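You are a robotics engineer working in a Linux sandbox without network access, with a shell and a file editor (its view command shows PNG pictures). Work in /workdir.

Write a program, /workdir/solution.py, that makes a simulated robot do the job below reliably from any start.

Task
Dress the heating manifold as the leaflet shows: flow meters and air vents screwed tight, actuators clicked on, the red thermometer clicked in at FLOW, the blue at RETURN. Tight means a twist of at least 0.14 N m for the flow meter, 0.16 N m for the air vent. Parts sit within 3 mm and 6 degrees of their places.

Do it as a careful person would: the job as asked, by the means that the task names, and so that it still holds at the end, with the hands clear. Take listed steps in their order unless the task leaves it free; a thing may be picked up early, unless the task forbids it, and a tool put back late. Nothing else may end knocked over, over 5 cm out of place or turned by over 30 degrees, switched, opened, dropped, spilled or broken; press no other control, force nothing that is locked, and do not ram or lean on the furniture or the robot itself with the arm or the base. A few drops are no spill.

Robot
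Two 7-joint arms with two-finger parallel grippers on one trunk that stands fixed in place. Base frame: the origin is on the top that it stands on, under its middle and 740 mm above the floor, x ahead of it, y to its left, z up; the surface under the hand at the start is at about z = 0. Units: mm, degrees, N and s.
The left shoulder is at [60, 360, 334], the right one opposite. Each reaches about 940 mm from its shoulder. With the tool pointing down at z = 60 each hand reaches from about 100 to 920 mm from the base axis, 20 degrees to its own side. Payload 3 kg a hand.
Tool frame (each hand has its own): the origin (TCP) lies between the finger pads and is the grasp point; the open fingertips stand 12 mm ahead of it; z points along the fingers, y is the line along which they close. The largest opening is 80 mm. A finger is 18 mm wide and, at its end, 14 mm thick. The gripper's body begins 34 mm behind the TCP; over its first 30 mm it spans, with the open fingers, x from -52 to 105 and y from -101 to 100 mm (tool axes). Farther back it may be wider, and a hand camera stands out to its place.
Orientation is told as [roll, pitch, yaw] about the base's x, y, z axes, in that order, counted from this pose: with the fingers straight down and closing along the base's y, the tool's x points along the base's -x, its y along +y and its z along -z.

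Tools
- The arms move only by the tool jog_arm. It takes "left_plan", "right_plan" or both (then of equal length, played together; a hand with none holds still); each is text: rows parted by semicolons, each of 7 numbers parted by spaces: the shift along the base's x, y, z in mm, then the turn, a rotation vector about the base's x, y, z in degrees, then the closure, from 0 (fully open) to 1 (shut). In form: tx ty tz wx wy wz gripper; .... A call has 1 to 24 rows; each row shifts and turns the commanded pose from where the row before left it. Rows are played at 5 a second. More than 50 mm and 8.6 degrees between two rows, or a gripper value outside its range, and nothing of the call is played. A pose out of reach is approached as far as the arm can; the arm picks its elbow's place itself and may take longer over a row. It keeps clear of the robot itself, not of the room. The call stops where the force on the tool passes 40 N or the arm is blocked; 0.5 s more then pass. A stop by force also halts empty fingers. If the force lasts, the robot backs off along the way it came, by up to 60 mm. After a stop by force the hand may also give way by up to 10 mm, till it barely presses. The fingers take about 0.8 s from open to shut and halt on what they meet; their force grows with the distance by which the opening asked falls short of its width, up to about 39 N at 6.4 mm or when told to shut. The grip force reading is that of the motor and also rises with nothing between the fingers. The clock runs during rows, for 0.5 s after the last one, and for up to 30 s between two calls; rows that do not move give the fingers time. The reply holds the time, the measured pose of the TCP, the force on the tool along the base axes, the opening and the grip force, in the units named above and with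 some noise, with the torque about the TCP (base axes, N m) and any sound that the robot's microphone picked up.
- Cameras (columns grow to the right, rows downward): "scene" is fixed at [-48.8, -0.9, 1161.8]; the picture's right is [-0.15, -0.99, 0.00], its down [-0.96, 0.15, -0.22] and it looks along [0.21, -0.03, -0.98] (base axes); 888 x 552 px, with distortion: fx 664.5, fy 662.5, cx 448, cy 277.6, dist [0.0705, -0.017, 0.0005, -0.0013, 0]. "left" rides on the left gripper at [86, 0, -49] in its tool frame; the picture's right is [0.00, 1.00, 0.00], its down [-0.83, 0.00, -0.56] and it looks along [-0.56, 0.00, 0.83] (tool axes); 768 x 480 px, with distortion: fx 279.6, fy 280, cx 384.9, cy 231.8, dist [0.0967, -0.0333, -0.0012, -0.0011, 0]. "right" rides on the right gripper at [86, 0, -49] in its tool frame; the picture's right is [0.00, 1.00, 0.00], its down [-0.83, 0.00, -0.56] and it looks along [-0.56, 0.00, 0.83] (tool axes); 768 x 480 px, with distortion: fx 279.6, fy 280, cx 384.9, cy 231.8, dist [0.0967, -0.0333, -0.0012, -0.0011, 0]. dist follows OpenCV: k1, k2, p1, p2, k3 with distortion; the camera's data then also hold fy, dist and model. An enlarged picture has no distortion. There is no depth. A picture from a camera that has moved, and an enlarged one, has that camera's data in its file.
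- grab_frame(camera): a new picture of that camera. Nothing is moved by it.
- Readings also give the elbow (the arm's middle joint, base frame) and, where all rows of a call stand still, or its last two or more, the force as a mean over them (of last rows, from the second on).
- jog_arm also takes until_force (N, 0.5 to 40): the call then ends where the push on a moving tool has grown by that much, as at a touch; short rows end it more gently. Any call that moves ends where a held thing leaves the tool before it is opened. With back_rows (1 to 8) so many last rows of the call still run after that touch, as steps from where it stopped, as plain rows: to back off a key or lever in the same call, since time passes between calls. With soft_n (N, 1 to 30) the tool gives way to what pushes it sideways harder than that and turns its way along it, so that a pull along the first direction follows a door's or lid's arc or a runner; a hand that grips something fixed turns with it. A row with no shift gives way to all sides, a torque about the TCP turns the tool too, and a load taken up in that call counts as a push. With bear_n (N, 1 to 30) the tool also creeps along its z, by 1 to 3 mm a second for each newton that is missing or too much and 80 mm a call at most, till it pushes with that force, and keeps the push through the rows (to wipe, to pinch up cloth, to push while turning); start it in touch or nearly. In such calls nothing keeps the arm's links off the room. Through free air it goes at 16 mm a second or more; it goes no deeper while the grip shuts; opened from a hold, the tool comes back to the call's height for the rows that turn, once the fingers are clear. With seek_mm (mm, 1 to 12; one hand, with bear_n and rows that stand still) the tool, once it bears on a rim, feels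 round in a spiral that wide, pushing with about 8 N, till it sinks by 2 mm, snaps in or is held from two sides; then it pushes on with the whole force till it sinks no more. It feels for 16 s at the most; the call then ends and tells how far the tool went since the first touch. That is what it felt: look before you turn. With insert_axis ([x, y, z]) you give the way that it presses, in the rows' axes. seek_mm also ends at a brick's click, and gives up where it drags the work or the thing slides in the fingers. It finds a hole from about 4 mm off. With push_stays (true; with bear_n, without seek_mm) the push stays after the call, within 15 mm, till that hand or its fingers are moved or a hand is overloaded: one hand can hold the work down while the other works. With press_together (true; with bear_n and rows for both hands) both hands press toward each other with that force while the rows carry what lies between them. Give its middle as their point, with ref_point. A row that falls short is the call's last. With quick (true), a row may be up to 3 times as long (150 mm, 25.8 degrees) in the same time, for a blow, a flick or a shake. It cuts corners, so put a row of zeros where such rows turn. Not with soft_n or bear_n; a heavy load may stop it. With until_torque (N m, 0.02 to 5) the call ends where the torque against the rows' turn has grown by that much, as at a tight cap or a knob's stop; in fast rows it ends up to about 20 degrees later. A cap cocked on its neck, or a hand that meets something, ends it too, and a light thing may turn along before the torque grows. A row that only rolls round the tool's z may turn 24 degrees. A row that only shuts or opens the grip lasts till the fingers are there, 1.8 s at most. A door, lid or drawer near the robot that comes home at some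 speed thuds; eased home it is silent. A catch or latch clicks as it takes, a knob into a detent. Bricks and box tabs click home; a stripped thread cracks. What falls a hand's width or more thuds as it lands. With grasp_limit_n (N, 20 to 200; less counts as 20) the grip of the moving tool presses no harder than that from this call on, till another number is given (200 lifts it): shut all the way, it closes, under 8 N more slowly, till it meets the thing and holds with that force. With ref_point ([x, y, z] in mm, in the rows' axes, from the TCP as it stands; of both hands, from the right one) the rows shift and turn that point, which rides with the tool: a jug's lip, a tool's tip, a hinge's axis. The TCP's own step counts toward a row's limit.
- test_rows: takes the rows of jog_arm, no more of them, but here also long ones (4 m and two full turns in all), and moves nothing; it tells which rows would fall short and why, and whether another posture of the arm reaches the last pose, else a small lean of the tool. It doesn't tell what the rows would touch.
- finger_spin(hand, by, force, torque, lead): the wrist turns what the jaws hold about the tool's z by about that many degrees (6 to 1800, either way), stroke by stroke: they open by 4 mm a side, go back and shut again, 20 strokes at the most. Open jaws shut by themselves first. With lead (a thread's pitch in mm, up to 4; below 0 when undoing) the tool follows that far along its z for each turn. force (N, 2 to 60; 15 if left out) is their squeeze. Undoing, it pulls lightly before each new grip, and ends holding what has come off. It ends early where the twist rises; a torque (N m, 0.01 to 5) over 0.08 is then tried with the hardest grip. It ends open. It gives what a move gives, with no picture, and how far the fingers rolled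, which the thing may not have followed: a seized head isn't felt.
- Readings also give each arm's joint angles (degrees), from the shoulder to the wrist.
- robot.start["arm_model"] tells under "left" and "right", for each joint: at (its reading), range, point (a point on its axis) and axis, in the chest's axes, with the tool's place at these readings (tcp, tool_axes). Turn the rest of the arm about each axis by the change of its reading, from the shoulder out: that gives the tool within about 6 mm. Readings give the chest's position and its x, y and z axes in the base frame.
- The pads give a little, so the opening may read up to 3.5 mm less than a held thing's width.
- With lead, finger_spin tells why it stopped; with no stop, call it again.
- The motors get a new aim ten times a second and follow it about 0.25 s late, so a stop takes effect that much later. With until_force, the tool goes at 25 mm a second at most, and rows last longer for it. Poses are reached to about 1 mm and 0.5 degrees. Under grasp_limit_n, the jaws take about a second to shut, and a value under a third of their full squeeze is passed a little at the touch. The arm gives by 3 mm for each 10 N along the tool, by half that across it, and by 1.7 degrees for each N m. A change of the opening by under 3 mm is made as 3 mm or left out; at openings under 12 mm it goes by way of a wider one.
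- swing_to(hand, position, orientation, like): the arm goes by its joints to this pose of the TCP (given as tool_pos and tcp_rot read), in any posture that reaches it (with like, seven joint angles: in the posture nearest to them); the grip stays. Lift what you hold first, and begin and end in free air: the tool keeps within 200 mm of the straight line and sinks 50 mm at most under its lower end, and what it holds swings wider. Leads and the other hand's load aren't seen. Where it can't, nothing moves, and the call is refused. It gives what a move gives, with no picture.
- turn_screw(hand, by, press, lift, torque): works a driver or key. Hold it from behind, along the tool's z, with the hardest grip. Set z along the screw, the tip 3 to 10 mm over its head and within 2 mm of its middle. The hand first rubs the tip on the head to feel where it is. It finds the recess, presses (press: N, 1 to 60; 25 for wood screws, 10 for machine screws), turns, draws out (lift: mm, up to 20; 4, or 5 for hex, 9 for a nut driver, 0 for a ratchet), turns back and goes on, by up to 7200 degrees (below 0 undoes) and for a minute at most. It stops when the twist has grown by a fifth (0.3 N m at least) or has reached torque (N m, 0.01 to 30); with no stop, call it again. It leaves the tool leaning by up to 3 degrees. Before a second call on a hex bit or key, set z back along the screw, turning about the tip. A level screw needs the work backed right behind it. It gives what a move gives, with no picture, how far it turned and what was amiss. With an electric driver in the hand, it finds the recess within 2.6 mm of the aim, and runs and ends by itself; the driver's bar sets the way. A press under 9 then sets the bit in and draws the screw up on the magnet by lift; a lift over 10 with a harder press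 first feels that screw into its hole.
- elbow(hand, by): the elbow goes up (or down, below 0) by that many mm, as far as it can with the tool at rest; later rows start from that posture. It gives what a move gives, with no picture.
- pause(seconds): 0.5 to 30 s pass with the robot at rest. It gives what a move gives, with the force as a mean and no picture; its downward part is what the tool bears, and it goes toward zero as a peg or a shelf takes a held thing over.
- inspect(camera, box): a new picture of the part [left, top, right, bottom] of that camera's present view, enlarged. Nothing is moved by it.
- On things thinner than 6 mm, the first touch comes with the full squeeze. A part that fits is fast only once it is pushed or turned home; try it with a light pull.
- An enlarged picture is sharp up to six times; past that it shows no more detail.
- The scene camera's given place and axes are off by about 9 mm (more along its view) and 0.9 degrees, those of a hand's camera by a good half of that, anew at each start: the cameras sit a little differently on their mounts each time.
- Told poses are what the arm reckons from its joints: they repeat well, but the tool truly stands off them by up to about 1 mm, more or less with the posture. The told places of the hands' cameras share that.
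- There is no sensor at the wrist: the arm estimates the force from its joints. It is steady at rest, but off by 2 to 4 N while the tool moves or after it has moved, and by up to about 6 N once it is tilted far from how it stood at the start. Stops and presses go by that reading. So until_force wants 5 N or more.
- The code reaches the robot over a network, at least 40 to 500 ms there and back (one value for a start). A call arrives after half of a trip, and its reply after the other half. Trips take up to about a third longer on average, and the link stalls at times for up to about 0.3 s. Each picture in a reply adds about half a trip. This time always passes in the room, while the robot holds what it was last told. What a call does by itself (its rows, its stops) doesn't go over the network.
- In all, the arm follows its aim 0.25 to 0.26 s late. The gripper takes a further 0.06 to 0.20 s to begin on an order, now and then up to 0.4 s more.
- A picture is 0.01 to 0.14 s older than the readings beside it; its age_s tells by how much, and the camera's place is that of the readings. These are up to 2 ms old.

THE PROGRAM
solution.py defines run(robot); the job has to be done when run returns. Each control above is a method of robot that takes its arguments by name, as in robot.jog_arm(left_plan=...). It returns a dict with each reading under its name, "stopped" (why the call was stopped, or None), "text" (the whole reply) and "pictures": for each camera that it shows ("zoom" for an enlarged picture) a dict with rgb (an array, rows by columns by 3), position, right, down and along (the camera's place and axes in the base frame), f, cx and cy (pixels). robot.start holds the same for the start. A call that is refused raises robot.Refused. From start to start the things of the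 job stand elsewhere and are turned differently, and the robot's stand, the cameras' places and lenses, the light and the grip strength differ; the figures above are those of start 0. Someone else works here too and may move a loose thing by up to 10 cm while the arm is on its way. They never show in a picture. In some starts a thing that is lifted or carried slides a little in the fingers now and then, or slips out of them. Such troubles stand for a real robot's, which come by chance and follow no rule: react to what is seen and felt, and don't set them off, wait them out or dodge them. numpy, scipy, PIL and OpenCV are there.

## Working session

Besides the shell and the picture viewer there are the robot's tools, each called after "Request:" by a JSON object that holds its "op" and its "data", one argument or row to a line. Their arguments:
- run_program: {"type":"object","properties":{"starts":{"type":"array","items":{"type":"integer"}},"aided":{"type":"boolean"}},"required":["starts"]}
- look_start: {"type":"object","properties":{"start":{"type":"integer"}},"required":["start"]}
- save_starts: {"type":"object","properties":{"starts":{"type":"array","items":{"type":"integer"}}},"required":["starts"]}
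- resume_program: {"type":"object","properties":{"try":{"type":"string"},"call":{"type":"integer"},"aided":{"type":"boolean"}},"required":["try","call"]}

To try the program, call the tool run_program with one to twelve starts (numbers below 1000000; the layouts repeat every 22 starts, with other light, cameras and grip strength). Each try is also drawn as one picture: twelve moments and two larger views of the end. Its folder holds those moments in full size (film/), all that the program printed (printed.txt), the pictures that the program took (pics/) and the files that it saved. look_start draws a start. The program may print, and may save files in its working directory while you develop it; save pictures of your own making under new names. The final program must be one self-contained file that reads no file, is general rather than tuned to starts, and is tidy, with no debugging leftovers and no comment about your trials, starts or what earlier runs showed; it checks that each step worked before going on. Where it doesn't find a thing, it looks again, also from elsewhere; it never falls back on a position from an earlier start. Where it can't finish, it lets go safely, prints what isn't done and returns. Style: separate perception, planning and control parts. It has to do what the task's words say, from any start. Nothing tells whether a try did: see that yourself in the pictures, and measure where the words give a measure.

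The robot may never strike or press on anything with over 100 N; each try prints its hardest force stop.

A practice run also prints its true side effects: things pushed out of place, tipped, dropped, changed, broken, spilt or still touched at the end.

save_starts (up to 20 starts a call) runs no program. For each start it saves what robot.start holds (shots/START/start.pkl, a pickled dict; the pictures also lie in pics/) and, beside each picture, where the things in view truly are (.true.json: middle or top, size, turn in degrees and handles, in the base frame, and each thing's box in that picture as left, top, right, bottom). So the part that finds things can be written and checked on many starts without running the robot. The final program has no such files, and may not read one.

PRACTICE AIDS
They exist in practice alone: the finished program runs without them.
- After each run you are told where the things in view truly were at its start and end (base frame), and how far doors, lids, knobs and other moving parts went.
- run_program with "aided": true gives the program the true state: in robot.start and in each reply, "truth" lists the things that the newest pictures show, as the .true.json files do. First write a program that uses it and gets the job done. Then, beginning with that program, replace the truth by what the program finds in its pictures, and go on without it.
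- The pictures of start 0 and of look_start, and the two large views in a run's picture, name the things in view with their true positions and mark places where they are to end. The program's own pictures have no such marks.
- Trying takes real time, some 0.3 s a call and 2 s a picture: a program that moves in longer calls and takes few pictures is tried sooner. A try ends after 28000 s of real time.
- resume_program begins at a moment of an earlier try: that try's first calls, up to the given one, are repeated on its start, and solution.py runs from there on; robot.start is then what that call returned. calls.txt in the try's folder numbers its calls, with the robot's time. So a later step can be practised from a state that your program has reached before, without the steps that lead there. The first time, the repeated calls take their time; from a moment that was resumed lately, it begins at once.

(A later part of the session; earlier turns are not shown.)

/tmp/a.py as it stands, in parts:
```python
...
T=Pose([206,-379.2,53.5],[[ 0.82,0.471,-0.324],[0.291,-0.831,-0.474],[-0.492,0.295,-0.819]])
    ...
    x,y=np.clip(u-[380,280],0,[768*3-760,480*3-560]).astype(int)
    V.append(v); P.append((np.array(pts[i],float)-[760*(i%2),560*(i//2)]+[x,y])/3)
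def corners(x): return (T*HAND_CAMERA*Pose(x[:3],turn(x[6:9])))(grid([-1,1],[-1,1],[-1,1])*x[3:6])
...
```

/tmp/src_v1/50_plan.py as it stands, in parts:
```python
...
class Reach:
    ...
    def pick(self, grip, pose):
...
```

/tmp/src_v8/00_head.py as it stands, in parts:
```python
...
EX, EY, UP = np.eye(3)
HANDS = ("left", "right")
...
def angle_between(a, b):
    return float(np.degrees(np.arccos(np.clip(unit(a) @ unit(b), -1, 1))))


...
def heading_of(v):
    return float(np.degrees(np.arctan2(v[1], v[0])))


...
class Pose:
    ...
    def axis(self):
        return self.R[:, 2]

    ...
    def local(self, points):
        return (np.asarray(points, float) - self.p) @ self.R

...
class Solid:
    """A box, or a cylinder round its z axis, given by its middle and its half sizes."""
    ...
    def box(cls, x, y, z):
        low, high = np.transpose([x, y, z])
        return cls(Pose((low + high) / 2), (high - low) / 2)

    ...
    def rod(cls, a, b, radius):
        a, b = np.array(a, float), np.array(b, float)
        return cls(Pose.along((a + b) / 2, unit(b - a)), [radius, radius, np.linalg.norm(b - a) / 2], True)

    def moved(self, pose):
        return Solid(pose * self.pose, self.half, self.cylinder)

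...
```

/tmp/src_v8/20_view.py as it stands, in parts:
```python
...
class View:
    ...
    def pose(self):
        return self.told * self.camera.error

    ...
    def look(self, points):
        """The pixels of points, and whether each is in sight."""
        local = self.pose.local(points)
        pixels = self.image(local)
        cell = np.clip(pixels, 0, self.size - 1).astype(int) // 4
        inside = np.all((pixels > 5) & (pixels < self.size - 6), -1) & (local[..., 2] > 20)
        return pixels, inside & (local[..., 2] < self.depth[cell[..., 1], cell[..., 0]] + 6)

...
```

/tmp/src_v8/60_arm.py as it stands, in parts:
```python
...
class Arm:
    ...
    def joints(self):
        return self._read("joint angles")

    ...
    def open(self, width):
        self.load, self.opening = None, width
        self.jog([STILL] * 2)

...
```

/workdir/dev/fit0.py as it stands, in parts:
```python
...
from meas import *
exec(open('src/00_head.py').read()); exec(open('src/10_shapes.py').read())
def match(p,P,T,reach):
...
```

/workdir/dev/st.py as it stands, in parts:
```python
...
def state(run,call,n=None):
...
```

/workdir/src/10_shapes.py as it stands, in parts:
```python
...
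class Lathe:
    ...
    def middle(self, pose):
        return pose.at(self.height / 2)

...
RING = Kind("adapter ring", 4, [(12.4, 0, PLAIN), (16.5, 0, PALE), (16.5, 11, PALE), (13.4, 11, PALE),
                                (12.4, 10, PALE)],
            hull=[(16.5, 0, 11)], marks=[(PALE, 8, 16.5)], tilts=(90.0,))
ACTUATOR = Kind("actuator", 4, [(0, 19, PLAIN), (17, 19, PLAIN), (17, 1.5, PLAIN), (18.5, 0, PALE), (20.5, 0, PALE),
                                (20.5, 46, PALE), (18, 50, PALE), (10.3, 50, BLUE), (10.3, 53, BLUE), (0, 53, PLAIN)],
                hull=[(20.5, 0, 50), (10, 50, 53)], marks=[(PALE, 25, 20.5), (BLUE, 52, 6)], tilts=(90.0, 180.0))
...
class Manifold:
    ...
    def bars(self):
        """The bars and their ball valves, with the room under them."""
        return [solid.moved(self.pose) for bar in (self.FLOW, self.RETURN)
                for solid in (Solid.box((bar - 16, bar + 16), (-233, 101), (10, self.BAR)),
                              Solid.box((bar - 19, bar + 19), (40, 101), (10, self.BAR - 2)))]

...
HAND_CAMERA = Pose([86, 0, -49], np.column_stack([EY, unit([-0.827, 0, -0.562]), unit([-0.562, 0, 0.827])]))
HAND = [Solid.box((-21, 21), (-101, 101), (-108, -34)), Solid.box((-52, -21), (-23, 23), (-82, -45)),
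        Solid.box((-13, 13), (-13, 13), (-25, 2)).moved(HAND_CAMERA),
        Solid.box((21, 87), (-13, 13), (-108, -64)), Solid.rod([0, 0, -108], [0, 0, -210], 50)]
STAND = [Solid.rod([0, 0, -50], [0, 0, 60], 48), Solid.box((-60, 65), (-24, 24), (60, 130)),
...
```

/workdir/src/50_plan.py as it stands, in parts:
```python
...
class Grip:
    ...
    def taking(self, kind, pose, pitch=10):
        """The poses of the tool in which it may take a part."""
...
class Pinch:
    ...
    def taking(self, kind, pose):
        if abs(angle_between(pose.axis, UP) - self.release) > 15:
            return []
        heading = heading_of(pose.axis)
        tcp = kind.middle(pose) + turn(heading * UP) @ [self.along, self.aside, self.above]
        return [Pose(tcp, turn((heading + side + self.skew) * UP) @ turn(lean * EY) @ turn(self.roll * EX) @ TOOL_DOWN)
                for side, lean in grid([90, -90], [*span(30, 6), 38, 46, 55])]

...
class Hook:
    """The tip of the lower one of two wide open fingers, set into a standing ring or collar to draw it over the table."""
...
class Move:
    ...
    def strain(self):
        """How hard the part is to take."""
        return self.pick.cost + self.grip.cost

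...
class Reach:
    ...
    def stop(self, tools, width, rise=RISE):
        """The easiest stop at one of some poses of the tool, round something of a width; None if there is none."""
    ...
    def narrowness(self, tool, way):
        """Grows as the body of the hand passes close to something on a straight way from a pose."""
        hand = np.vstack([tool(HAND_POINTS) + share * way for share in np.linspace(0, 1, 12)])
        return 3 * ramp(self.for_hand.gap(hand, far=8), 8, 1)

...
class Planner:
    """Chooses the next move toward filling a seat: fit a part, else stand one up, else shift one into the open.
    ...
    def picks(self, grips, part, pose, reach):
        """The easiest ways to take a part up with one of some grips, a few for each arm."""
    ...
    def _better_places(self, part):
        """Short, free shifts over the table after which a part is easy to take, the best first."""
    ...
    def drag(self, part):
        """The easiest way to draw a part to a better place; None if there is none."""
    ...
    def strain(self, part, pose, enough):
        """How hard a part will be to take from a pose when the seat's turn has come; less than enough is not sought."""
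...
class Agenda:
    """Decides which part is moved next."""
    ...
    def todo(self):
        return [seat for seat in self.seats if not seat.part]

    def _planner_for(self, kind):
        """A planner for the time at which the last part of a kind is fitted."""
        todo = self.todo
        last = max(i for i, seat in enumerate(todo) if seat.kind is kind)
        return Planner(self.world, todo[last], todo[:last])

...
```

View /workdir/v/m.png

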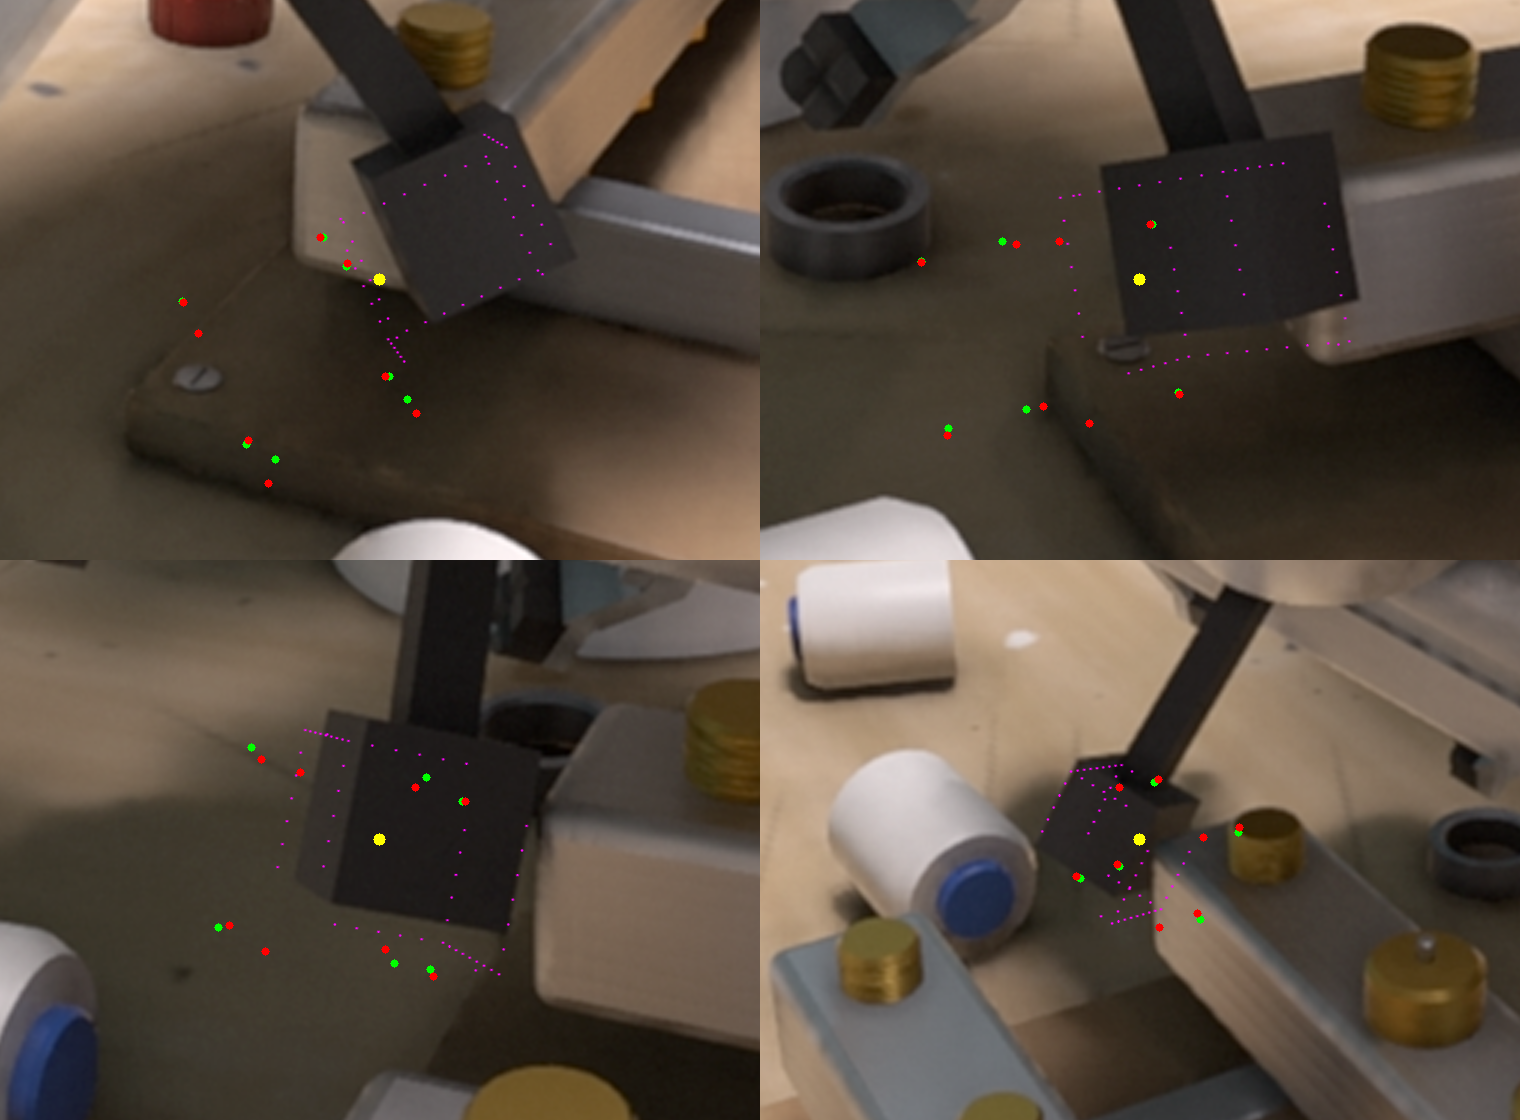

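```bash
cd /workdir && export OMP_NUM_THREADS=1 OPENBLAS_NUM_THREADS=1 && sed -i 's|P.append((np.array(pts\[i\],float)-\[760\*(i%2),560\*(i//2)\]+\[x,y\])/3)|P.append(([759,559]-(np.array(pts[i],float)-[760*(i%2),560*(i//2)])+[x,y])/3)|' /tmp/a.py && python3 /tmp/a.py | head -26
```

```text
[ -0.2   4.8 -16.4  11.8  11.8  11.8  -0.1  -0.2  -0.1] 0.6259453516003038
[ -0.2   4.8 -16.4  11.8  11.8  11.8  -0.1  -0.2  -0.1] 0.6259452893092586
[[108. -12. -68.]
 [ 94. -12. -49.]
 [ 88. -12. -82.]
 [ 75. -12. -62.]
 [108.  12. -68.]
 [ 94.  11. -49.]
 [ 88.  12. -82.]
 [ 75.  12. -62.]]
14.4 [ 91.2  -0.2 -65.2  11.8  11.8  11.8   0.2 -34.3  -0.1]
14.4 [ 91.2  -0.2 -65.2  11.8  11.8  11.8   0.2 -34.3  -0.1]
14.4 [ 91.2  -0.2 -65.2  11.8  11.8  11.8   0.2 -34.3  -0.1]
14.4 [ 91.2  -0.2 -65.2  11.8  11.8  11.8   0.2 -34.3  -0.1]
[[ 88. -12. -82.]
 [ 75. -12. -62.]
 [ 88.  12. -82.]
 [ 75.  12. -62.]
 [108. -12. -68.]
 [ 94. -12. -49.]
 [108.  12. -68.]
 [ 94.  11. -49.]]
(1440, 2304, 3)
(1440, 2304, 3)
(1440, 2304, 3)
(1440, 2304, 3)
```

```bash
cd /workdir && export OMP_NUM_THREADS=1 OPENBLAS_NUM_THREADS=1 && cat > /tmp/b.py <<'E'
exec(open('/tmp/a.py').read().split("def corners")[0])
S=[[(425,135),(310,0)],[(1213,147),(1165,0)],[(437,730),(447,560)],[(1147,775),(1248,597)]]
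for i,v in enumerate(V):
    u=v.look(T(HAND_CAMERA.p)[None])[0][0]*3; x,y=np.clip(u-[380,280],0,[768*3-760,480*3-560]).astype(int)
    for q in ([759,559]-(np.array(S[i],float)-[760*(i%2),560*(i//2)])+[x,y])/3:
        s=least_squares(lambda a:v.look(T([[a[0],0,a[1]]]))[0][0]-q,[70,-90]); print(i,s.x.round(0))
E
python3 /tmp/b.py
```

```text
0 [ 80. -72.]
0 [ 54. -81.]
1 [ 81. -72.]
1 [ 61. -81.]
2 [ 83. -74.]
2 [ 57. -78.]
3 [ 78. -71.]
3 [ 34. -91.]
```

```bash
cd /workdir && export OMP_NUM_THREADS=1 OPENBLAS_NUM_THREADS=1 && python3 - <<'E'
import sys; sys.path.insert(0,'dev'); from sub import *
sub('src/10_shapes.py','(-233, 101)','(-238, 101)')
sub('src/10_shapes.py','''        Solid.box((-13, 13), (-13, 13), (-25, 2)).moved(HAND_CAMERA),
        Solid.box((21, 87), (-13, 13), (-108, -64)), Solid.rod([0, 0, -108], [0, 0, -210], 50)]''','''        Solid.box((-12, 12), (-7, 17), (-29, -4)).moved(HAND_CAMERA), Solid.rod([21, 0, -96], [88, 0, -68], 9),
        Solid.rod([0, 0, -108], [0, 0, -210], 50)]''')
E
cat dev/mk.sh; cat dev/steps.py; cat dev/eval_plan.py; head -12 dev/off.py
```

```text
#!/bin/bash
# mk.sh tail.py : library parts plus a tail -> solution.py
cd /workdir; cat src/[0-8]*.py "$@" > solution.py; python3 -m py_compile solution.py
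# steps.py LAYOUT [N]: the plan, move by move
exec(open('/workdir/dev/eval_plan.py').read().split("if __name__")[0])
w=world_of(f'/workdir/dev/worlds/{sys.argv[1]}.pkl'); A=Agenda(w)
for i in range(int(sys.argv[2]) if len(sys.argv)>2 else 45):
    if not A.todo: break
    t=time.time(); mv=A.next_move(); t1=time.time()
    if not mv: print('none',t1-t); break
    print(sys.argv[1],mv.part.middle.round(),'->',mv.goal.p.round(),show(w,mv),round(t1-t),round(time.time()-t1),flush=True)
exec(open('/workdir/dev/off.py').read())
from multiprocessing import Pool
def world_of(f):
    D=pickle.load(open(f,'rb')); s=start(D['start']%22)
    w=World({h:Chain(s['arm_model'][h],Pose(s['chest position'],np.transpose(s['chest axes']))) for h in HANDS})
    w.manifold=Manifold(Pose(*D['manifold'])); w.leaflet=Pose(*D['leaflet']); w.surveyed=True; w.joints={h:w.parked(h) for h in HANDS}
    w.parts=[Part([k for k in KINDS if k.name==n][0],Pose(p,R)) for n,p,R in D['parts']]
    for p in w.parts:
        t=p.kind.settled(angle_between(p.pose.axis,UP))
        if not 20<t<70: p.pose=p.kind.resting(w.manifold.ground(p.middle),heading_of(p.pose.axis),t)
    return w
def show(w,mv,routes=True):
    c=max(mv.pick.cost,mv.put.cost); sd=mv.side; k=mv.part.kind; g=mv.grip; rs=[]; was=mv.part.pose.p
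    w.joints[other(sd)]=w.parked(other(sd))
    if routes:
        r1=Router(w,sd,hand_points(round(mv.pick.opening))).route(w.joints[sd],mv.pick.joints); w.parts.remove(mv.part)
        r2=1 if isinstance(g,Hook) else Router(w,sd,np.vstack([hand_points(g.width),load_points(k,mv.held)])).route(mv.pick.joints,mv.put.joints); w.joints[sd]=mv.put.joints; w.parts.append(mv.part)
    mv.part.pose=mv.goal if mv.seat or isinstance(g,Hook) else k.resting(w.manifold.ground(k.middle(mv.goal)),heading_of(mv.goal.axis),k.settled(g.release)); mv.part.seated=bool(mv.seat)
    if mv.seat: mv.seat.part=mv.part; mv.part.pose=mv.seat.pose
    if routes: rs=r1,r2,Router(w,sd,hand_points(round(mv.put.opening))).route(w.joints[sd],w.parked(sd))
    gs='DRAG%s'%(mv.goal.p-was)[:2].round() if isinstance(g,Hook) else f'P{g.above:g}' if isinstance(g,Pinch) else (f'{g.tilt:g}' if g.tilt else '')+(f's{g.skew:g}' if g.skew else '')+(f'r{g.roll:g}' if g.roll else '')
    return ' '+sd[0].upper()+(k.name.split()[-1][0] if k not in DIALS else 'T')+('' if mv.seat else '^' if mv.goal.axis[2]>.8 else '~')+gs+(f'({mv.pick.cost:.1f},{mv.put.cost:.1f})' if c>1.5 else '')+''.join(f'!R{i}' for i,r in enumerate(rs,1) if r is None)
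def desc(L): return str([(p.middle.round().astype(int).tolist()[:2],round(heading_of(p.pose.axis)),round(angle_between(p.pose.axis,UP))) for p in L])
def one(f):
    w=world_of(f); o=os.path.basename(f)[:-4]+': '; t0=time.time(); worst=0; A=Agenda(w); n=0
    while A.todo and n<45:
        n+=1; t=time.time(); mv=A.next_move(); worst=max(worst,time.time()-t)
        if mv is None:
            seat=A.todo[0]; o+=f' **NO {seat.name} '+desc(w.loose(seat.kind))
            for p in w.loose(seat.kind): w.parts.remove(p)
            for s in A.todo:
                if s.kind is seat.kind: s.part=Part(s.kind,s.pose,True); w.parts.append(s.part)
        else: o+=show(w,mv)
    return o+f'  [{n} moves {time.time()-t0:.0f}s max {worst:.0f}s]'
if __name__=='__main__':
    fs=sorted(glob.glob('/workdir/dev/worlds/*.pkl'),key=lambda f:int(os.path.basename(f)[:-4]))
    with Pool(2) as p:
        for o in p.imap(one,[f for f in fs if len(sys.argv)<2 or os.path.basename(f)[:-4] in sys.argv]): print(o,flush=True)
"""offline helpers"""
import glob,json,os,pickle,time,sys
from PIL import Image
exec(''.join(open(f).read() for f in sorted(glob.glob(os.environ.get('SRC','/workdir/src')+'/[0-8]*.py'))))
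np.set_printoptions(precision=2,suppress=True,linewidth=170)
def pic(f):
    j=json.load(open(f[:-4]+'.json')); j['rgb']=np.array(Image.open(f).convert('RGB')); return j
def load(f,cam,screens=(),opening=80):
    v=View(pic(f),cam); tool=v.told*HAND_CAMERA.inverse(); v.name=os.path.basename(f)
    v.screens=[s.moved(tool) for s in fingers(opening)+HAND[:1]]+STAND+list(screens); return v
def draw(v,bodies,solids=(),gamma=.8,up=1):
    im=(255*(v.rgb/255.)**gamma).astype('u1'); im=cv2.resize(im,None,fx=up,fy=up,interpolation=cv2.INTER_CUBIC)
```

```bash
cd /workdir && export OMP_NUM_THREADS=1 OPENBLAS_NUM_THREADS=1 && ls runs/055_start92/*.pkl | head -30; (timeout 500 python3 dev/steps.py 4 8 &) ; cat > /tmp/c.py <<'E'
exec(open('/workdir/dev/st.py').read())
w,A=state('055_start92',0)
print(w.manifold.pose.p,heading_of(w.manifold.pose.R[:,0]))
for p in w.parts: print(p.kind.name,p.middle.round(),round(angle_between(p.pose.axis,UP)),w.manifold.pose.local(p.middle).round())
E
python3 /tmp/c.py; sleep 200
```

```text
runs/055_start92/state0075.pkl
runs/055_start92/state0092.pkl
runs/055_start92/state0111.pkl
runs/055_start92/state0135.pkl
runs/055_start92/state0184.pkl
runs/055_start92/state0237.pkl
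runs/055_start92/state0259.pkl
runs/055_start92/state0309.pkl
runs/055_start92/state0325.pkl
runs/055_start92/state0343.pkl
runs/055_start92/state0395.pkl
runs/055_start92/state0445.pkl
runs/055_start92/state0492.pkl
runs/055_start92/state0515.pkl
runs/055_start92/state0535.pkl
runs/055_start92/state0560.pkl
runs/055_start92/state0579.pkl
runs/055_start92/state0600.pkl
runs/055_start92/state0623.pkl
runs/055_start92/state0647.pkl
runs/055_start92/state0669.pkl
runs/055_start92/state0693.pkl
runs/055_start92/state0719.pkl
runs/055_start92/world.pkl
[284.82 -65.89   0.  ] 0.005045864116189834
locking collar [307. 306.   8.] 0 [ 22. 372.   8.]
locking collar [336. 185.   8.] 0 [ 52. 251.   8.]
red thermometer [466. -94.  22.] 0 [181. -28.  22.]
locking collar [162.   5.   8.] 0 [-123.   70.    8.]
locking collar [ 165. -124.    8.] 0 [-119.  -58.    8.]
blue thermometer [466. -18.  22.] 0 [181.  48.  22.]
flow meter [498.  76.  28.] 0 [213. 141.  28.]
adapter ring [ 565. -501.    6.] 0 [ 280. -436.    6.]
adapter ring [ 464. -318.    6.] 0 [ 179. -252.    6.]
adapter ring [ 179. -341.    6.] 0 [-105. -275.    6.]
flow meter [262. 144.  11.] 97 [-23. 210.  11.]
actuator [ 430. -517.   20.] 90 [ 145. -451.   20.]
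actuator [ 324. -393.   20.] 90 [  39. -327.   20.]
air vent [ 464. -261.   27.] 0 [ 179. -195.   27.]
flow meter [362. 109.  28.] 0 [ 77. 175.  28.]
flow meter [136. 119.  11.] 97 [-149.  185.   11.]
air vent [ 478. -209.   27.] 0 [ 193. -143.   27.]
actuator [ 417. -390.   20.] 90 [ 132. -325.   20.]
actuator [ 288. -547.   20.] 90 [   3. -482.   20.]
adapter ring [ 230. -422.    6.] 0 [ -55. -356.    6.]
4 [ 230. -421.    6.] -> [480. 250.   0.]  Lr^25 10 0
4 [497.  76.  28.] -> [374. -65.  66.]  Rm 8 0
4 [360. 109.  28.] -> [ 374. -115.   66.]  Lm 8 0
4 [135. 119.  11.] -> [480. 400.   0.]  Lm^67 8 0
4 [480. 400.  28.] -> [ 374. -165.   66.]  Lm 8 0
4 [260. 144.  11.] -> [230. 200.   0.]  Rm^72 10 0
4 [230. 200.  28.] -> [ 374. -215.   66.]  Rm 8 0
4 [ 464. -260.   27.] -> [ 374. -280.   66.]  Lv 9 0
```

```bash
cd /workdir && export OMP_NUM_THREADS=1 OPENBLAS_NUM_THREADS=1 && cat > /tmp/c.py <<'E'
exec(open('/workdir/dev/st.py').read())
w,A=state('055_start92',0)
part=[p for p in w.parts if p.kind is RING and abs(p.middle[0]-179)<5][0]
def rep(w,label):
    A=Agenda(w); P=A._planner_for(RING); t=time.time()
    print(label,'strain now',Planner(w,A.todo[0]).strain(part,part.pose,0),'then',P.strain(part,part.pose,0))
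    hook=Hook(); picks=[]
    for side,tool in itertools.product(HANDS,hook.taking(part.kind,part.pose)):
        if pick:=P.now(side,part).stop([tool],78): picks.append((round(pick.cost,2),round(float(P.now(side,part).narrowness(tool,pick.rise*UP)),2),side,tool.p.round(),tool.axis.round(2),round(pick.joints[6])))
    for p in sorted(picks,key=lambda e:e[0]+e[1])[:10]: print('  ',p)
    print(len(picks),[s[:2].round().tolist() for s in P._better_places(part)],time.time()-t)
    mv=P.drag(part); print(mv and (mv.side,mv.pick.tool.p,mv.goal.p-part.pose.p,mv.cost))
rep(w,'all')
w.parts=[p for p in w.parts if not(p.kind is RING and abs(p.middle[0]-230)<5)]; rep(w,'no ring')
w.parts=[p for p in w.parts if not(p.kind is ACTUATOR and abs(p.middle[0]-324)<5)]; rep(w,'no actuator')
w.parts=[part]; rep(w,'alone')
E
python3 /tmp/c.py
```

```text
all strain now inf then inf
   (np.float64(3.16), 0.47, 'left', array([ 201., -383.,   24.]), array([-0.42, -0.3 , -0.86]), -107)
   (np.float64(2.83), 1.32, 'left', array([ 195., -297.,   24.]), array([-0.46,  0.24, -0.86]), -127)
   (np.float64(3.09), 1.45, 'left', array([ 193., -299.,   34.]), array([-0.44,  0.37, -0.81]), -115)
   (np.float64(3.34), 1.35, 'left', array([ 198., -302.,   34.]), array([-0.39,  0.43, -0.81]), -117)
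   (np.float64(3.51), 1.47, 'left', array([ 191., -379.,   42.]), array([-0.46, -0.5 , -0.73]), -148)
   (np.float64(3.4), 1.92, 'left', array([ 195., -385.,   24.]), array([-0.46, -0.24, -0.86]), -112)
   (np.float64(3.64), 2.14, 'left', array([ 198., -381.,   34.]), array([-0.39, -0.43, -0.81]), -123)
   (np.float64(3.74), 2.11, 'left', array([ 196., -377.,   42.]), array([-0.39, -0.56, -0.73]), -146)
   (np.float64(3.62), 2.51, 'left', array([ 193., -383.,   34.]), array([-0.44, -0.37, -0.81]), -127)
   (np.float64(4.82), 2.89, 'right', array([ 193., -297.,   27.]), array([-0.3 ,  0.21, -0.93]), -17)
10 [[-0.0, -90.0], [0.0, 90.0], [78.0, -45.0]] 6.996157169342041
None
no ring strain now inf then inf
   (np.float64(3.16), 0.47, 'left', array([ 201., -383.,   24.]), array([-0.42, -0.3 , -0.86]), -107)
   (np.float64(2.83), 1.32, 'left', array([ 195., -297.,   24.]), array([-0.46,  0.24, -0.86]), -127)
   (np.float64(3.09), 1.45, 'left', array([ 193., -299.,   34.]), array([-0.44,  0.37, -0.81]), -115)
   (np.float64(3.34), 1.35, 'left', array([ 198., -302.,   34.]), array([-0.39,  0.43, -0.81]), -117)
   (np.float64(3.51), 1.47, 'left', array([ 191., -379.,   42.]), array([-0.46, -0.5 , -0.73]), -148)
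   (np.float64(3.4), 1.92, 'left', array([ 195., -385.,   24.]), array([-0.46, -0.24, -0.86]), -112)
   (np.float64(3.64), 2.14, 'left', array([ 198., -381.,   34.]), array([-0.39, -0.43, -0.81]), -123)
   (np.float64(3.74), 2.11, 'left', array([ 196., -377.,   42.]), array([-0.39, -0.56, -0.73]), -146)
   (np.float64(3.62), 2.51, 'left', array([ 193., -383.,   34.]), array([-0.44, -0.37, -0.81]), -127)
   (np.float64(4.82), 2.89, 'right', array([ 193., -297.,   27.]), array([-0.3 ,  0.21, -0.93]), -17)
10 [[-0.0, -90.0], [-0.0, -60.0], [52.0, -30.0], [0.0, 90.0], [45.0, -78.0], [78.0, -45.0], [30.0, -52.0]] 8.384175777435303
None
no actuator strain now inf then inf
   (np.float64(3.16), 0.47, 'left', array([ 201., -383.,   24.]), array([-0.42, -0.3 , -0.86]), -107)
   (np.float64(2.83), 1.32, 'left', array([ 195., -297.,   24.]), array([-0.46,  0.24, -0.86]), -127)
   (np.float64(3.09), 1.45, 'left', array([ 193., -299.,   34.]), array([-0.44,  0.37, -0.81]), -115)
   (np.float64(3.34), 1.35, 'left', array([ 198., -302.,   34.]), array([-0.39,  0.43, -0.81]), -117)
   (np.float64(3.51), 1.47, 'left', array([ 191., -379.,   42.]), array([-0.46, -0.5 , -0.73]), -148)
   (np.float64(3.62), 1.43, 'left', array([ 186., -380.,   42.]), array([-0.52, -0.43, -0.73]), -150)
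   (np.float64(3.4), 1.8, 'left', array([ 195., -385.,   24.]), array([-0.46, -0.24, -0.86]), -112)
   (np.float64(3.64), 2.14, 'left', array([ 198., -381.,   34.]), array([-0.39, -0.43, -0.81]), -123)
   (np.float64(3.74), 2.11, 'left', array([ 196., -377.,   42.]), array([-0.39, -0.56, -0.73]), -146)
   (np.float64(3.62), 2.51, 'left', array([ 193., -383.,   34.]), array([-0.44, -0.37, -0.81]), -127)
13 [[30.0, -52.0], [52.0, -30.0], [-0.0, -60.0], [-0.0, -90.0], [78.0, -45.0], [45.0, -78.0], [0.0, 90.0], [90.0, 0.0], [30.0, -18.0]] 8.536582469940186
('left', array([ 200.64, -382.84,   24.42]), array([ 30.  , -51.96,   0.  ]), np.float64(5.387597816968793))
alone strain now inf then inf
   (np.float64(3.16), 0.47, 'left', array([ 201., -383.,   24.]), array([-0.42, -0.3 , -0.86]), -107)
   (np.float64(2.83), 1.32, 'left', array([ 195., -297.,   24.]), array([-0.46,  0.24, -0.86]), -127)
   (np.float64(3.09), 1.45, 'left', array([ 193., -299.,   34.]), array([-0.44,  0.37, -0.81]), -115)
   (np.float64(3.34), 1.35, 'left', array([ 198., -302.,   34.]), array([-0.39,  0.43, -0.81]), -117)
   (np.float64(3.51), 1.47, 'left', array([ 191., -379.,   42.]), array([-0.46, -0.5 , -0.73]), -148)
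   (np.float64(3.62), 1.43, 'left', array([ 186., -380.,   42.]), array([-0.52, -0.43, -0.73]), -150)
   (np.float64(3.4), 1.8, 'left', array([ 195., -385.,   24.]), array([-0.46, -0.24, -0.86]), -112)
   (np.float64(3.64), 2.14, 'left', array([ 198., -381.,   34.]), array([-0.39, -0.43, -0.81]), -123)
   (np.float64(3.74), 2.11, 'left', array([ 196., -377.,   42.]), array([-0.39, -0.56, -0.73]), -146)
   (np.float64(3.62), 2.51, 'left', array([ 193., -383.,   34.]), array([-0.44, -0.37, -0.81]), -127)
13 [[45.0, -78.0], [78.0, -45.0], [-0.0, -90.0], [30.0, -52.0], [52.0, -30.0], [-0.0, -60.0], [0.0, 90.0], [90.0, 0.0], [30.0, -18.0]] 8.382086038589478
('left', array([ 200.64, -382.84,   24.42]), array([ 30.  , -51.96,   0.  ]), np.float64(5.387597816968793))
```

```bash
cd /workdir && cat dev/L; dev/L 055_start93 678 800 200 | cut -c1-190 | head -130
```

```text
#!/bin/bash
awk -v a=$2 -v b=$3 '{n=substr($1,2)+0} n>=a&&n<=b' /workdir/runs/$1*/log.txt | sed -E 's/; the commanded pose.*//; s/np.float64//g' | grep -v REFUSED| cut -c1-${4:-190}
[678]   locate_fitted locking collar d=[ 0.2 -0.2 -0.5] ang=0.1 s=0.66
[678] MOVE red thermometer ~ left pinch27.0 [454.9 -72.5  13. ] tilt 47 -> [480.  250.   13.6] cost 0.7 0.3 cpu 137
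[679]   jog_arm l  t=1634 [ 375.4 -164.2  190.6] F [-1.1  0.  -1.1] w 77.5 q7 -59.3 T -0.05 
[680]   swing_to l  t=1637 [455.1 -94.7 105.3] F [-1.3 -1.9  0.8] w 77.5 q7 -129.7 T 0.29 
[681]   jog_arm l  t=1638 [455.1 -94.7 105.4] F [-1.3 -1.8  0.7] w 77.5 q7 -129.6 T 0.29 
[682]   locate_resting red thermometer d=[-0.5 -0.5 -0.1] ang=0.9 s=0.80
[683]   jog_arm l  t=1639 [454.9 -94.2  97.3] F [ 0.5 -1.1  0.5] w 77.5 q7 -130.4 T 0.14 
[684] * jog_arm l {'until_force': 14} t=1642 [455.  -94.2  39.9] F [0.6 0.4 0.3] w 77.5 q7 -129.8 T 0.31 
[685] * jog_arm l {'grasp_limit_n': 200} t=1644 [455.8 -96.1  44.1] F [-0.7 -1.8  6.4] w 14.8 q7 -129.9 T -0.11 
[686] * jog_arm l {'until_force': 22} t=1645 [454.7 -95.1  49.8] F [-1.  -2.   0.5] w 0.0 q7 -129.6 T 0.15 stopped in row 1 (left hand): the held thing left the tool
[686] TROUBLE the red thermometer slipped out of the fingers
[687]   jog_arm l  t=1647 [454.5 -94.8  49.7] F [-1.2 -1.6 -0.7] w 78.5 q7 -129.6 T 0.12 
[688]   jog_arm l  t=1648 [454.5 -94.5 104.8] F [-0.1 -1.  -0.2] w 78.5 q7 -129.4 T 0.18 
[689]   swing_to l  t=1651 [ 452.3 -104.3  154. ] F [ 0.1 -1.3 -2. ] w 78.5 q7 -55.9 T 0.05 
[690]   swing_to l  t=1652 [ 454.2 -102.4  176.5] F [-0.4 -0.8 -0.6] w 78.5 q7 -33.6 T 0.03 
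[691]   jog_arm l  t=1653 [ 454.1 -102.5  176.4] F [-0.5 -0.8 -0.5] w 78.5 q7 -33.7 T 0.04 
[693]   swing_to l  t=1656 [459.5 -95.5 174.8] F [-0.7  0.  -1.1] w 78.5 q7 25.2 T 0.14 
[694]   swing_to l  t=1657 [461.2 -95.3 176. ] F [-1.1 -0.9 -1. ] w 78.5 q7 32.8 T -0.06 
[695]   jog_arm l  t=1658 [461.6 -95.6 176.3] F [-1.4 -0.7 -0.9] w 78.5 q7 32.7 T -0.03 
[696] RECOUNT gone [] new [('red thermometer', [456.0, -102.0, 12.0], 48)] missing [] cpu 138
[696] MOVE red thermometer ~ left pinch27.0 [ 455.7 -102.4   11.9] tilt 48 -> [480.  250.   13.6] cost 0.3 0.3 cpu 139
[697]   jog_arm l  t=1661 [461.6 -95.6 176.4] F [-1.2 -0.8 -1. ] w 78.5 q7 32.7 T -0.03 
[698]   swing_to l  t=1665 [ 460.7 -116.1  114.3] F [-1.1 -0.1 -0.1] w 78.5 q7 -97.2 T 0.16 
[699]   swing_to l  t=1666 [ 455.  -123.8  103.9] F [ 0.  -1.   0.3] w 78.5 q7 -129.4 T 0.2 
[700]   jog_arm l  t=1667 [ 455.  -124.1  103.7] F [-0.1 -0.8 -0.1] w 78.5 q7 -129.3 T 0.18 
[701]   locate_resting red thermometer d=[-0.4  0.5  0.8] ang=1.7 s=0.81
[702]   jog_arm l  t=1669 [ 455.6 -123.2   97.8] F [-0.3 -0.4  0.2] w 78.5 q7 -129.8 T 0.34 
[703] * jog_arm l {'until_force': 14} t=1672 [ 455.3 -123.4   40.1] F [ 0.1 -1.7  0.7] w 78.5 q7 -129.2 T 0.39 
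[704] * jog_arm l {'grasp_limit_n': 200} t=1674 [ 457.5 -125.8   49.4] F [-1.8 -0.6  0. ] w 0.0 q7 -129.2 T 0.04 stopped in row 2 (left hand): the held thing left the tool
[704] TROUBLE the fingers did not close on the red thermometer
[705]   jog_arm l  t=1676 [ 457.4 -125.7   49.2] F [-1.8 -0.7 -0.7] w 77.7 q7 -129.2 T 0.03 
[706]   jog_arm l  t=1677 [ 457.7 -125.3  103.6] F [ 0.1 -2.4 -0.4] w 77.7 q7 -129.0 T 0.06 
[707]   swing_to l  t=1680 [ 455.5 -135.   149.4] F [-0.2 -0.7 -1.6] w 77.7 q7 -61.2 T -0.02 
[708]   swing_to l  t=1681 [ 456.7 -132.8  175.9] F [-1.4 -1.2 -0.3] w 77.7 q7 -33.6 T 0.01 
[709]   jog_arm l  t=1682 [ 456.9 -132.8  176.1] F [-1. -1.  0.] w 77.7 q7 -33.8 T 0.01 
[711]   swing_to l  t=1685 [ 462.1 -125.8  174.9] F [-0.5 -0.5 -0.1] w 77.7 q7 26.2 T -0.03 
[712]   swing_to l  t=1686 [ 464.6 -126.5  176.9] F [-0.8 -0.8 -0.9] w 77.7 q7 33.7 T -0.13 
[713]   jog_arm l  t=1686 [ 464.7 -126.4  177. ] F [-0.6 -1.1 -0.9] w 77.7 q7 33.8 T -0.14 
[714] RECOUNT gone [] new [('red thermometer', [456.0, -136.0, 11.0], 47)] missing [] cpu 140
[714] MOVE red thermometer ~ left pinch27.0 [ 456.4 -136.2   11.4] tilt 47 -> [480.  250.   13.6] cost 0.4 0.3 cpu 141
[715]   jog_arm l  t=1690 [ 464.7 -126.4  176.9] F [-0.3 -1.2 -0.8] w 77.7 q7 33.8 T -0.13 
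[716]   swing_to l  t=1694 [ 462.7 -150.1  114.6] F [-0.8 -2.   0.3] w 77.7 q7 -92.8 T 0.23 
[717]   swing_to l  t=1695 [ 457.4 -158.3  103.4] F [ 0.2 -0.9  1.8] w 77.7 q7 -125.5 T 0.45 
[718]   jog_arm l  t=1696 [ 457.3 -158.3  103.5] F [ 0.3 -1.   1.7] w 77.7 q7 -125.4 T 0.45 
[719]   locate_resting red thermometer d=[-0.3  0.6  1. ] ang=0.4 s=0.84
[720]   jog_arm l  t=1698 [ 456.7 -157.7   96.1] F [-0.4 -0.3 -0.5] w 77.7 q7 -125.4 T 0.0 
[721] * jog_arm l {'until_force': 14} t=1701 [ 456.4 -157.4   39.7] F [-0.2 -0.2  2. ] w 77.7 q7 -124.9 T 0.13 
[722] * jog_arm l {'grasp_limit_n': 200} t=1703 [ 457.1 -159.5   44.4] F [-1.4 -2.   6.9] w 14.7 q7 -125.0 T 0.01 
[723] * jog_arm l {'until_force': 22} t=1704 [ 456.8 -157.3   55.5] F [-0.6 -1.9 -1.1] w 0.0 q7 -124.8 T -0.25 stopped in row 1 (left hand): the held thing left the tool
[723] TROUBLE the red thermometer slipped out of the fingers
[724]   jog_arm l  t=1706 [ 456.9 -157.4   55.4] F [-0.6 -2.  -1. ] w 78.0 q7 -124.8 T -0.26 
[725]   jog_arm l  t=1707 [ 457.1 -157.8  103.4] F [-0.9 -1.2 -1.5] w 78.0 q7 -124.6 T -0.08 
[726]   swing_to l  t=1710 [ 455.1 -166.4  152.3] F [-0.8 -0.5 -1.3] w 78.0 q7 -57.5 T 0.08 
[727]   swing_to l  t=1711 [ 456.2 -165.1  176.7] F [-0.4 -0.7 -1.1] w 78.0 q7 -34.3 T -0.07 
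[728]   jog_arm l  t=1712 [ 455.6 -164.6  176. ] F [-0.3 -0.8 -1.4] w 78.0 q7 -34.3 T 0.07 
[730]   swing_to l  t=1714 [ 460.8 -158.   173.8] F [-2.  -0.6 -1. ] w 78.0 q7 23.3 T 0.09 
[731]   swing_to l  t=1716 [ 464.  -158.1  176.7] F [-1.2 -0.3 -2. ] w 78.0 q7 34.5 T 0.11 
[732]   jog_arm l  t=1716 [ 463.8 -158.2  176.7] F [-0.9 -0.3 -2.2] w 78.0 q7 34.5 T 0.11 
[733] RECOUNT gone [] new [('red thermometer', [457.0, -161.0, 11.0], 48)] missing [] cpu 143
[733] MOVE red thermometer ~ left pinch27.0 [ 457.  -161.3   11.3] tilt 48 -> [480.  250.   13.6] cost 0.5 0.3 cpu 143
[734]   jog_arm l  t=1720 [ 463.8 -158.2  176.7] F [-1.1 -0.4 -2.4] w 78.0 q7 34.5 T 0.09 
[735]   swing_to l  t=1723 [ 463.4 -176.6  114.1] F [-0.7  0.3 -0.4] w 78.0 q7 -90.7 T 0.22 
[736]   swing_to l  t=1725 [ 458.3 -183.2  103. ] F [-0.2 -0.4  1.3] w 78.0 q7 -123.0 T 0.23 
[737]   jog_arm l  t=1726 [ 458.3 -183.5  103.4] F [ 0.3 -0.4  1. ] w 78.0 q7 -122.8 T 0.21 
[738]   locate_resting red thermometer d=[-0.4  0.2  1.1] ang=1.2 s=0.84
[739]   jog_arm l  t=1728 [ 457.7 -182.2   97. ] F [-0.3 -0.3  0.3] w 78.0 q7 -123.5 T 0.23 
[740] * jog_arm l {'until_force': 14} t=1731 [ 458.3 -182.3   40. ] F [-0.6 -1.  -0.5] w 78.0 q7 -123.1 T 0.18 
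[741] * jog_arm l {'grasp_limit_n': 200} t=1733 [ 458.8 -184.3   44.9] F [ 0.6 -2.3  5.9] w 14.5 q7 -123.1 T 0.12 
[742] * jog_arm l {'until_force': 22} t=1734 [ 457.9 -182.6   53.4] F [-0.1 -0.9 -1.7] w 0.0 q7 -122.9 T 0.21 stopped in row 1 (left hand): the held thing left the tool
[742] TROUBLE the red thermometer slipped out of the fingers
[743]   jog_arm l  t=1736 [ 457.9 -182.5   53. ] F [-0.7 -0.7 -1.5] w 77.5 q7 -122.9 T 0.23 
[744]   jog_arm l  t=1737 [ 457.6 -182.4  103.6] F [-1.  -0.9 -2.3] w 77.5 q7 -122.6 T 0.11 
[745]   swing_to l  t=1739 [ 456.5 -191.9  150.7] F [-0.9 -0.3 -0.2] w 77.5 q7 -58.8 T 0.04 
[746]   swing_to l  t=1741 [ 457.2 -189.6  176.3] F [ 0.7 -1.2  0. ] w 77.5 q7 -35.4 T 0.04 
[747]   jog_arm l  t=1742 [ 457.  -189.9  176.4] F [ 0.1 -0.7 -0.5] w 77.5 q7 -35.4 T -0.02 
[749]   swing_to l  t=1744 [ 462.9 -183.1  174.2] F [-0.9 -1.8  0.1] w 77.5 q7 27.7 T 0.15 
[750]   swing_to l  t=1745 [ 464.6 -183.6  176.4] F [-2.  -0.5  0.7] w 77.5 q7 35.5 T 0.08 
[751]   jog_arm l  t=1746 [ 464.7 -183.7  176.5] F [-1.9  0.  -0.5] w 77.5 q7 35.4 T 0.07 
[752] RECOUNT gone [] new [('red thermometer', [458.0, -188.0, 12.0], 48)] missing [] cpu 145
[752] MOVE red thermometer ~ left pinch27.0 [ 458.1 -188.1   11.7] tilt 48 -> [480.  250.   13.6] cost 0.6 0.3 cpu 145
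[753]   jog_arm l  t=1749 [ 464.7 -183.7  176.5] F [-1.7 -0.2 -0.4] w 77.5 q7 35.4 T 0.08 
[754]   swing_to l  t=1753 [ 465.4 -203.   116.3] F [-0.2 -1.   0.4] w 77.5 q7 -85.5 T 0.22 
[755]   swing_to l  t=1755 [ 459.2 -210.2  103.8] F [-0.5 -0.5  0.7] w 77.5 q7 -121.2 T 0.11 
[756]   jog_arm l  t=1756 [ 459.2 -210.1  103.7] F [-1.1 -0.7  0.5] w 77.5 q7 -121.2 T 0.12 
[757]   locate_resting red thermometer d=[-0.6  0.4  0.9] ang=1.7 s=0.91
[758]   jog_arm l  t=1757 [ 459.6 -209.2   97.3] F [-0.8 -0.4  1. ] w 77.5 q7 -121.6 T 0.25 
[759] * jog_arm l {'until_force': 14} t=1760 [ 459.6 -209.3   39.9] F [-1.  -0.5  1.1] w 77.5 q7 -121.2 T 0.25 
[760] * jog_arm l {'grasp_limit_n': 200} t=1762 [ 460.4 -210.9   45. ] F [-1.  -3.1  6. ] w 14.4 q7 -121.3 T 0.03 
[761] * jog_arm l {'until_force': 22} t=1763 [ 459.7 -209.7   49.5] F [-0.3  0.   0.5] w 0.0 q7 -121.1 T 0.2 stopped in row 1 (left hand): the held thing left the tool
[761] TROUBLE the red thermometer slipped out of the fingers
[762]   jog_arm l  t=1765 [ 459.6 -209.6   49.5] F [-0.7 -0.2 -0.3] w 78.2 q7 -121.1 T 0.21 
[763]   jog_arm l  t=1766 [ 460.3 -209.7  103.6] F [ 0.8 -0.7 -0.4] w 78.2 q7 -120.8 T 0.08 
[764]   swing_to l  t=1769 [ 459.4 -220.2  147.5] F [-0.3 -1.4 -1.7] w 78.2 q7 -63.3 T 0.0 
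[765]   swing_to l  t=1770 [ 458.5 -216.9  176.4] F [-1.9 -0.9 -0.5] w 78.2 q7 -36.1 T 0.09 
[766]   jog_arm l  t=1771 [ 458.4 -217.1  176.7] F [-1.9 -0.8 -0.1] w 78.2 q7 -36.2 T 0.09 
[768]   swing_to l  t=1774 [ 464.5 -209.7  174.3] F [-0.3 -2.3  0.2] w 78.2 q7 29.2 T -0.15 
[769]   swing_to l  t=1775 [ 466.7 -210.9  176.8] F [-0.6 -1.1 -1.2] w 78.2 q7 36.7 T 0.0 
[770]   jog_arm l  t=1776 [ 466.6 -210.9  176.6] F [-0.5 -1.2 -1.1] w 78.2 q7 36.6 T 0.03 
[771] RECOUNT gone [] new [('red thermometer', [461.0, -228.0, 11.0], 47)] missing [] cpu 147
[771] MOVE red thermometer ~ left pinch24.5 [ 460.7 -227.8   11.2] tilt 47 -> [480.  250.   13.6] cost 0.6 0.3 cpu 147
[772]   jog_arm l  t=1779 [ 466.6 -210.9  176.6] F [-0.6 -1.1 -0.9] w 78.2 q7 36.6 T 0.03 
[773]   swing_to l  t=1782 [ 471.8 -236.   116.9] F [-0.6 -0.2  0.3] w 78.2 q7 -69.5 T 0.13 
[774]   swing_to l  t=1784 [ 462.5 -250.2  100.7] F [-0.6  0.6  0.3] w 78.2 q7 -112.9 T 0.25 
[775]   jog_arm l  t=1785 [ 462.5 -250.1  100.6] F [-0.5  0.5  0.2] w 78.2 q7 -112.8 T 0.24 
[776]   locate_resting red thermometer d=[-0.5  0.3  1.4] ang=1.2 s=0.94
[777]   jog_arm l  t=1787 [ 461.7 -249.4   94.2] F [-0.2 -1.1  0.2] w 78.2 q7 -112.7 T 0.25 
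[778] * jog_arm l {'until_force': 14} t=1790 [ 462.  -249.4   37. ] F [-1.7 -1.   1.4] w 78.2 q7 -111.8 T 0.32 
[779] * jog_arm l {'grasp_limit_n': 200} t=1792 [ 463.1 -252.1   44.8] F [-0.8 -2.7  9.6] w 14.2 q7 -111.9 T 0.1 
[780] * jog_arm l {'until_force': 22} t=1795 [ 462.  -249.    93.2] F [-1.3  0.  -2.5] w 13.0 q7 -112.1 T 0.04 
[781]   swing_to l  t=1797 [ 410.  -172.6  228.7] F [-0.4 -2.8 -2.8] w 13.0 q7 -112.7 T 0.08 
[782]   swing_to l  t=1798 [ 370.2 -109.7  280.2] F [-0.8 -1.1 -1.2] w 13.0 q7 -114.1 T 0.22 
[783]   swing_to l  t=1800 [498.9 107.2 163.8] F [-1.4 -2.8 -0.7] w 13.0 q7 -82.9 T 0.19 
[784]   swing_to l  t=1801 [501.9 250.3 102.9] F [ 0.4 -1.4 -0.5] w 13.0 q7 -63.4 T 0.16 
[785]   jog_arm l  t=1802 [501.9 250.3 102.7] F [ 0.8 -1.8 -0.5] w 13.0 q7 -62.9 T 0.15 
[786]   jog_arm l  t=1804 [502.1 250.3  63.2] F [-0.7 -1.2  0.5] w 13.0 q7 -60.1 T 0.39 
[787] * jog_arm l {'until_force': 12} t=1805 [504.5 249.4  46.1] F [-0.8 -2.1 -0.1] w 12.9 q7 -58.6 T 0.05 stopped in row 2 (left hand): the force on the tool changed by as much as was asked
[788]   jog_arm l  t=1807 [504.5 249.4  46.1] F [-0.7 -2.  -0.1] w 77.5 q7 -58.6 T 0.05 
[789]   jog_arm l  t=1808 [504.5 250.  103.2] F [ 0.4 -0.5 -2.2] w 77.5 q7 -62.4 T 0.17 
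[790]   locate_resting red thermometer d=[-4.7 -6.6  0.1] ang=6.9 s=0.08
[790]   locate_resting red thermometer d=[-0. -0.  0.] ang=0.0 s=0.85
[790] MOVE red thermometer at FLOW left h25 t60 s0 r0 [497.6 252.3  20. ] tilt 90 -> [374.5  54.1  84.1] cost 0.2 0.3 cpu 149
[791]   jog_arm l  t=1811 [504.5 249.9 103. ] F [ 0.4 -0.6 -2. ] w 53.6 q7 -62.4 T 0.17 
[792]   swing_to l  t=1814 [510.3 260.3  86.7] F [-0.4  0.5 -0.8] w 53.6 q7 -141.0 T 0.18 
[793]   swing_to l  t=1816 [508.1 252.1  87.9] F [-0.6 -0.3  0.6] w 53.6 q7 -172.1 T 0.06 
[794]   jog_arm l  t=1817 [508.1 252.3  87.8] F [-0.6 -0.3  0.6] w 53.6 q7 -172.0 T 0.04 
[795]   locate_resting red thermometer d=[-0.2  0.1  0. ] ang=0.1 s=0.66
[796]   jog_arm l  t=1818 [507.4 252.5  79.8] F [-1.2 -1.2  0.4] w 53.6 q7 -172.1 T 0.07 
[797] * jog_arm l {'until_force': 14} t=1822 [507.9 252.5  22.7] F [-0.9 -2.   0.7] w 53.6 q7 -172.4 T 0.15 
[798] * jog_arm l {'grasp_limit_n': 200} t=1824 [507.9 252.4  22.8] F [-1.  -1.7  0.8] w 38.8 q7 -172.3 T 0.16 
[799] * jog_arm l {'until_force': 22} t=1827 [507.6 252.4  87.4] F [-1.  -0.4 -1.3] w 38.8 q7 -171.6 T -0.18 
```

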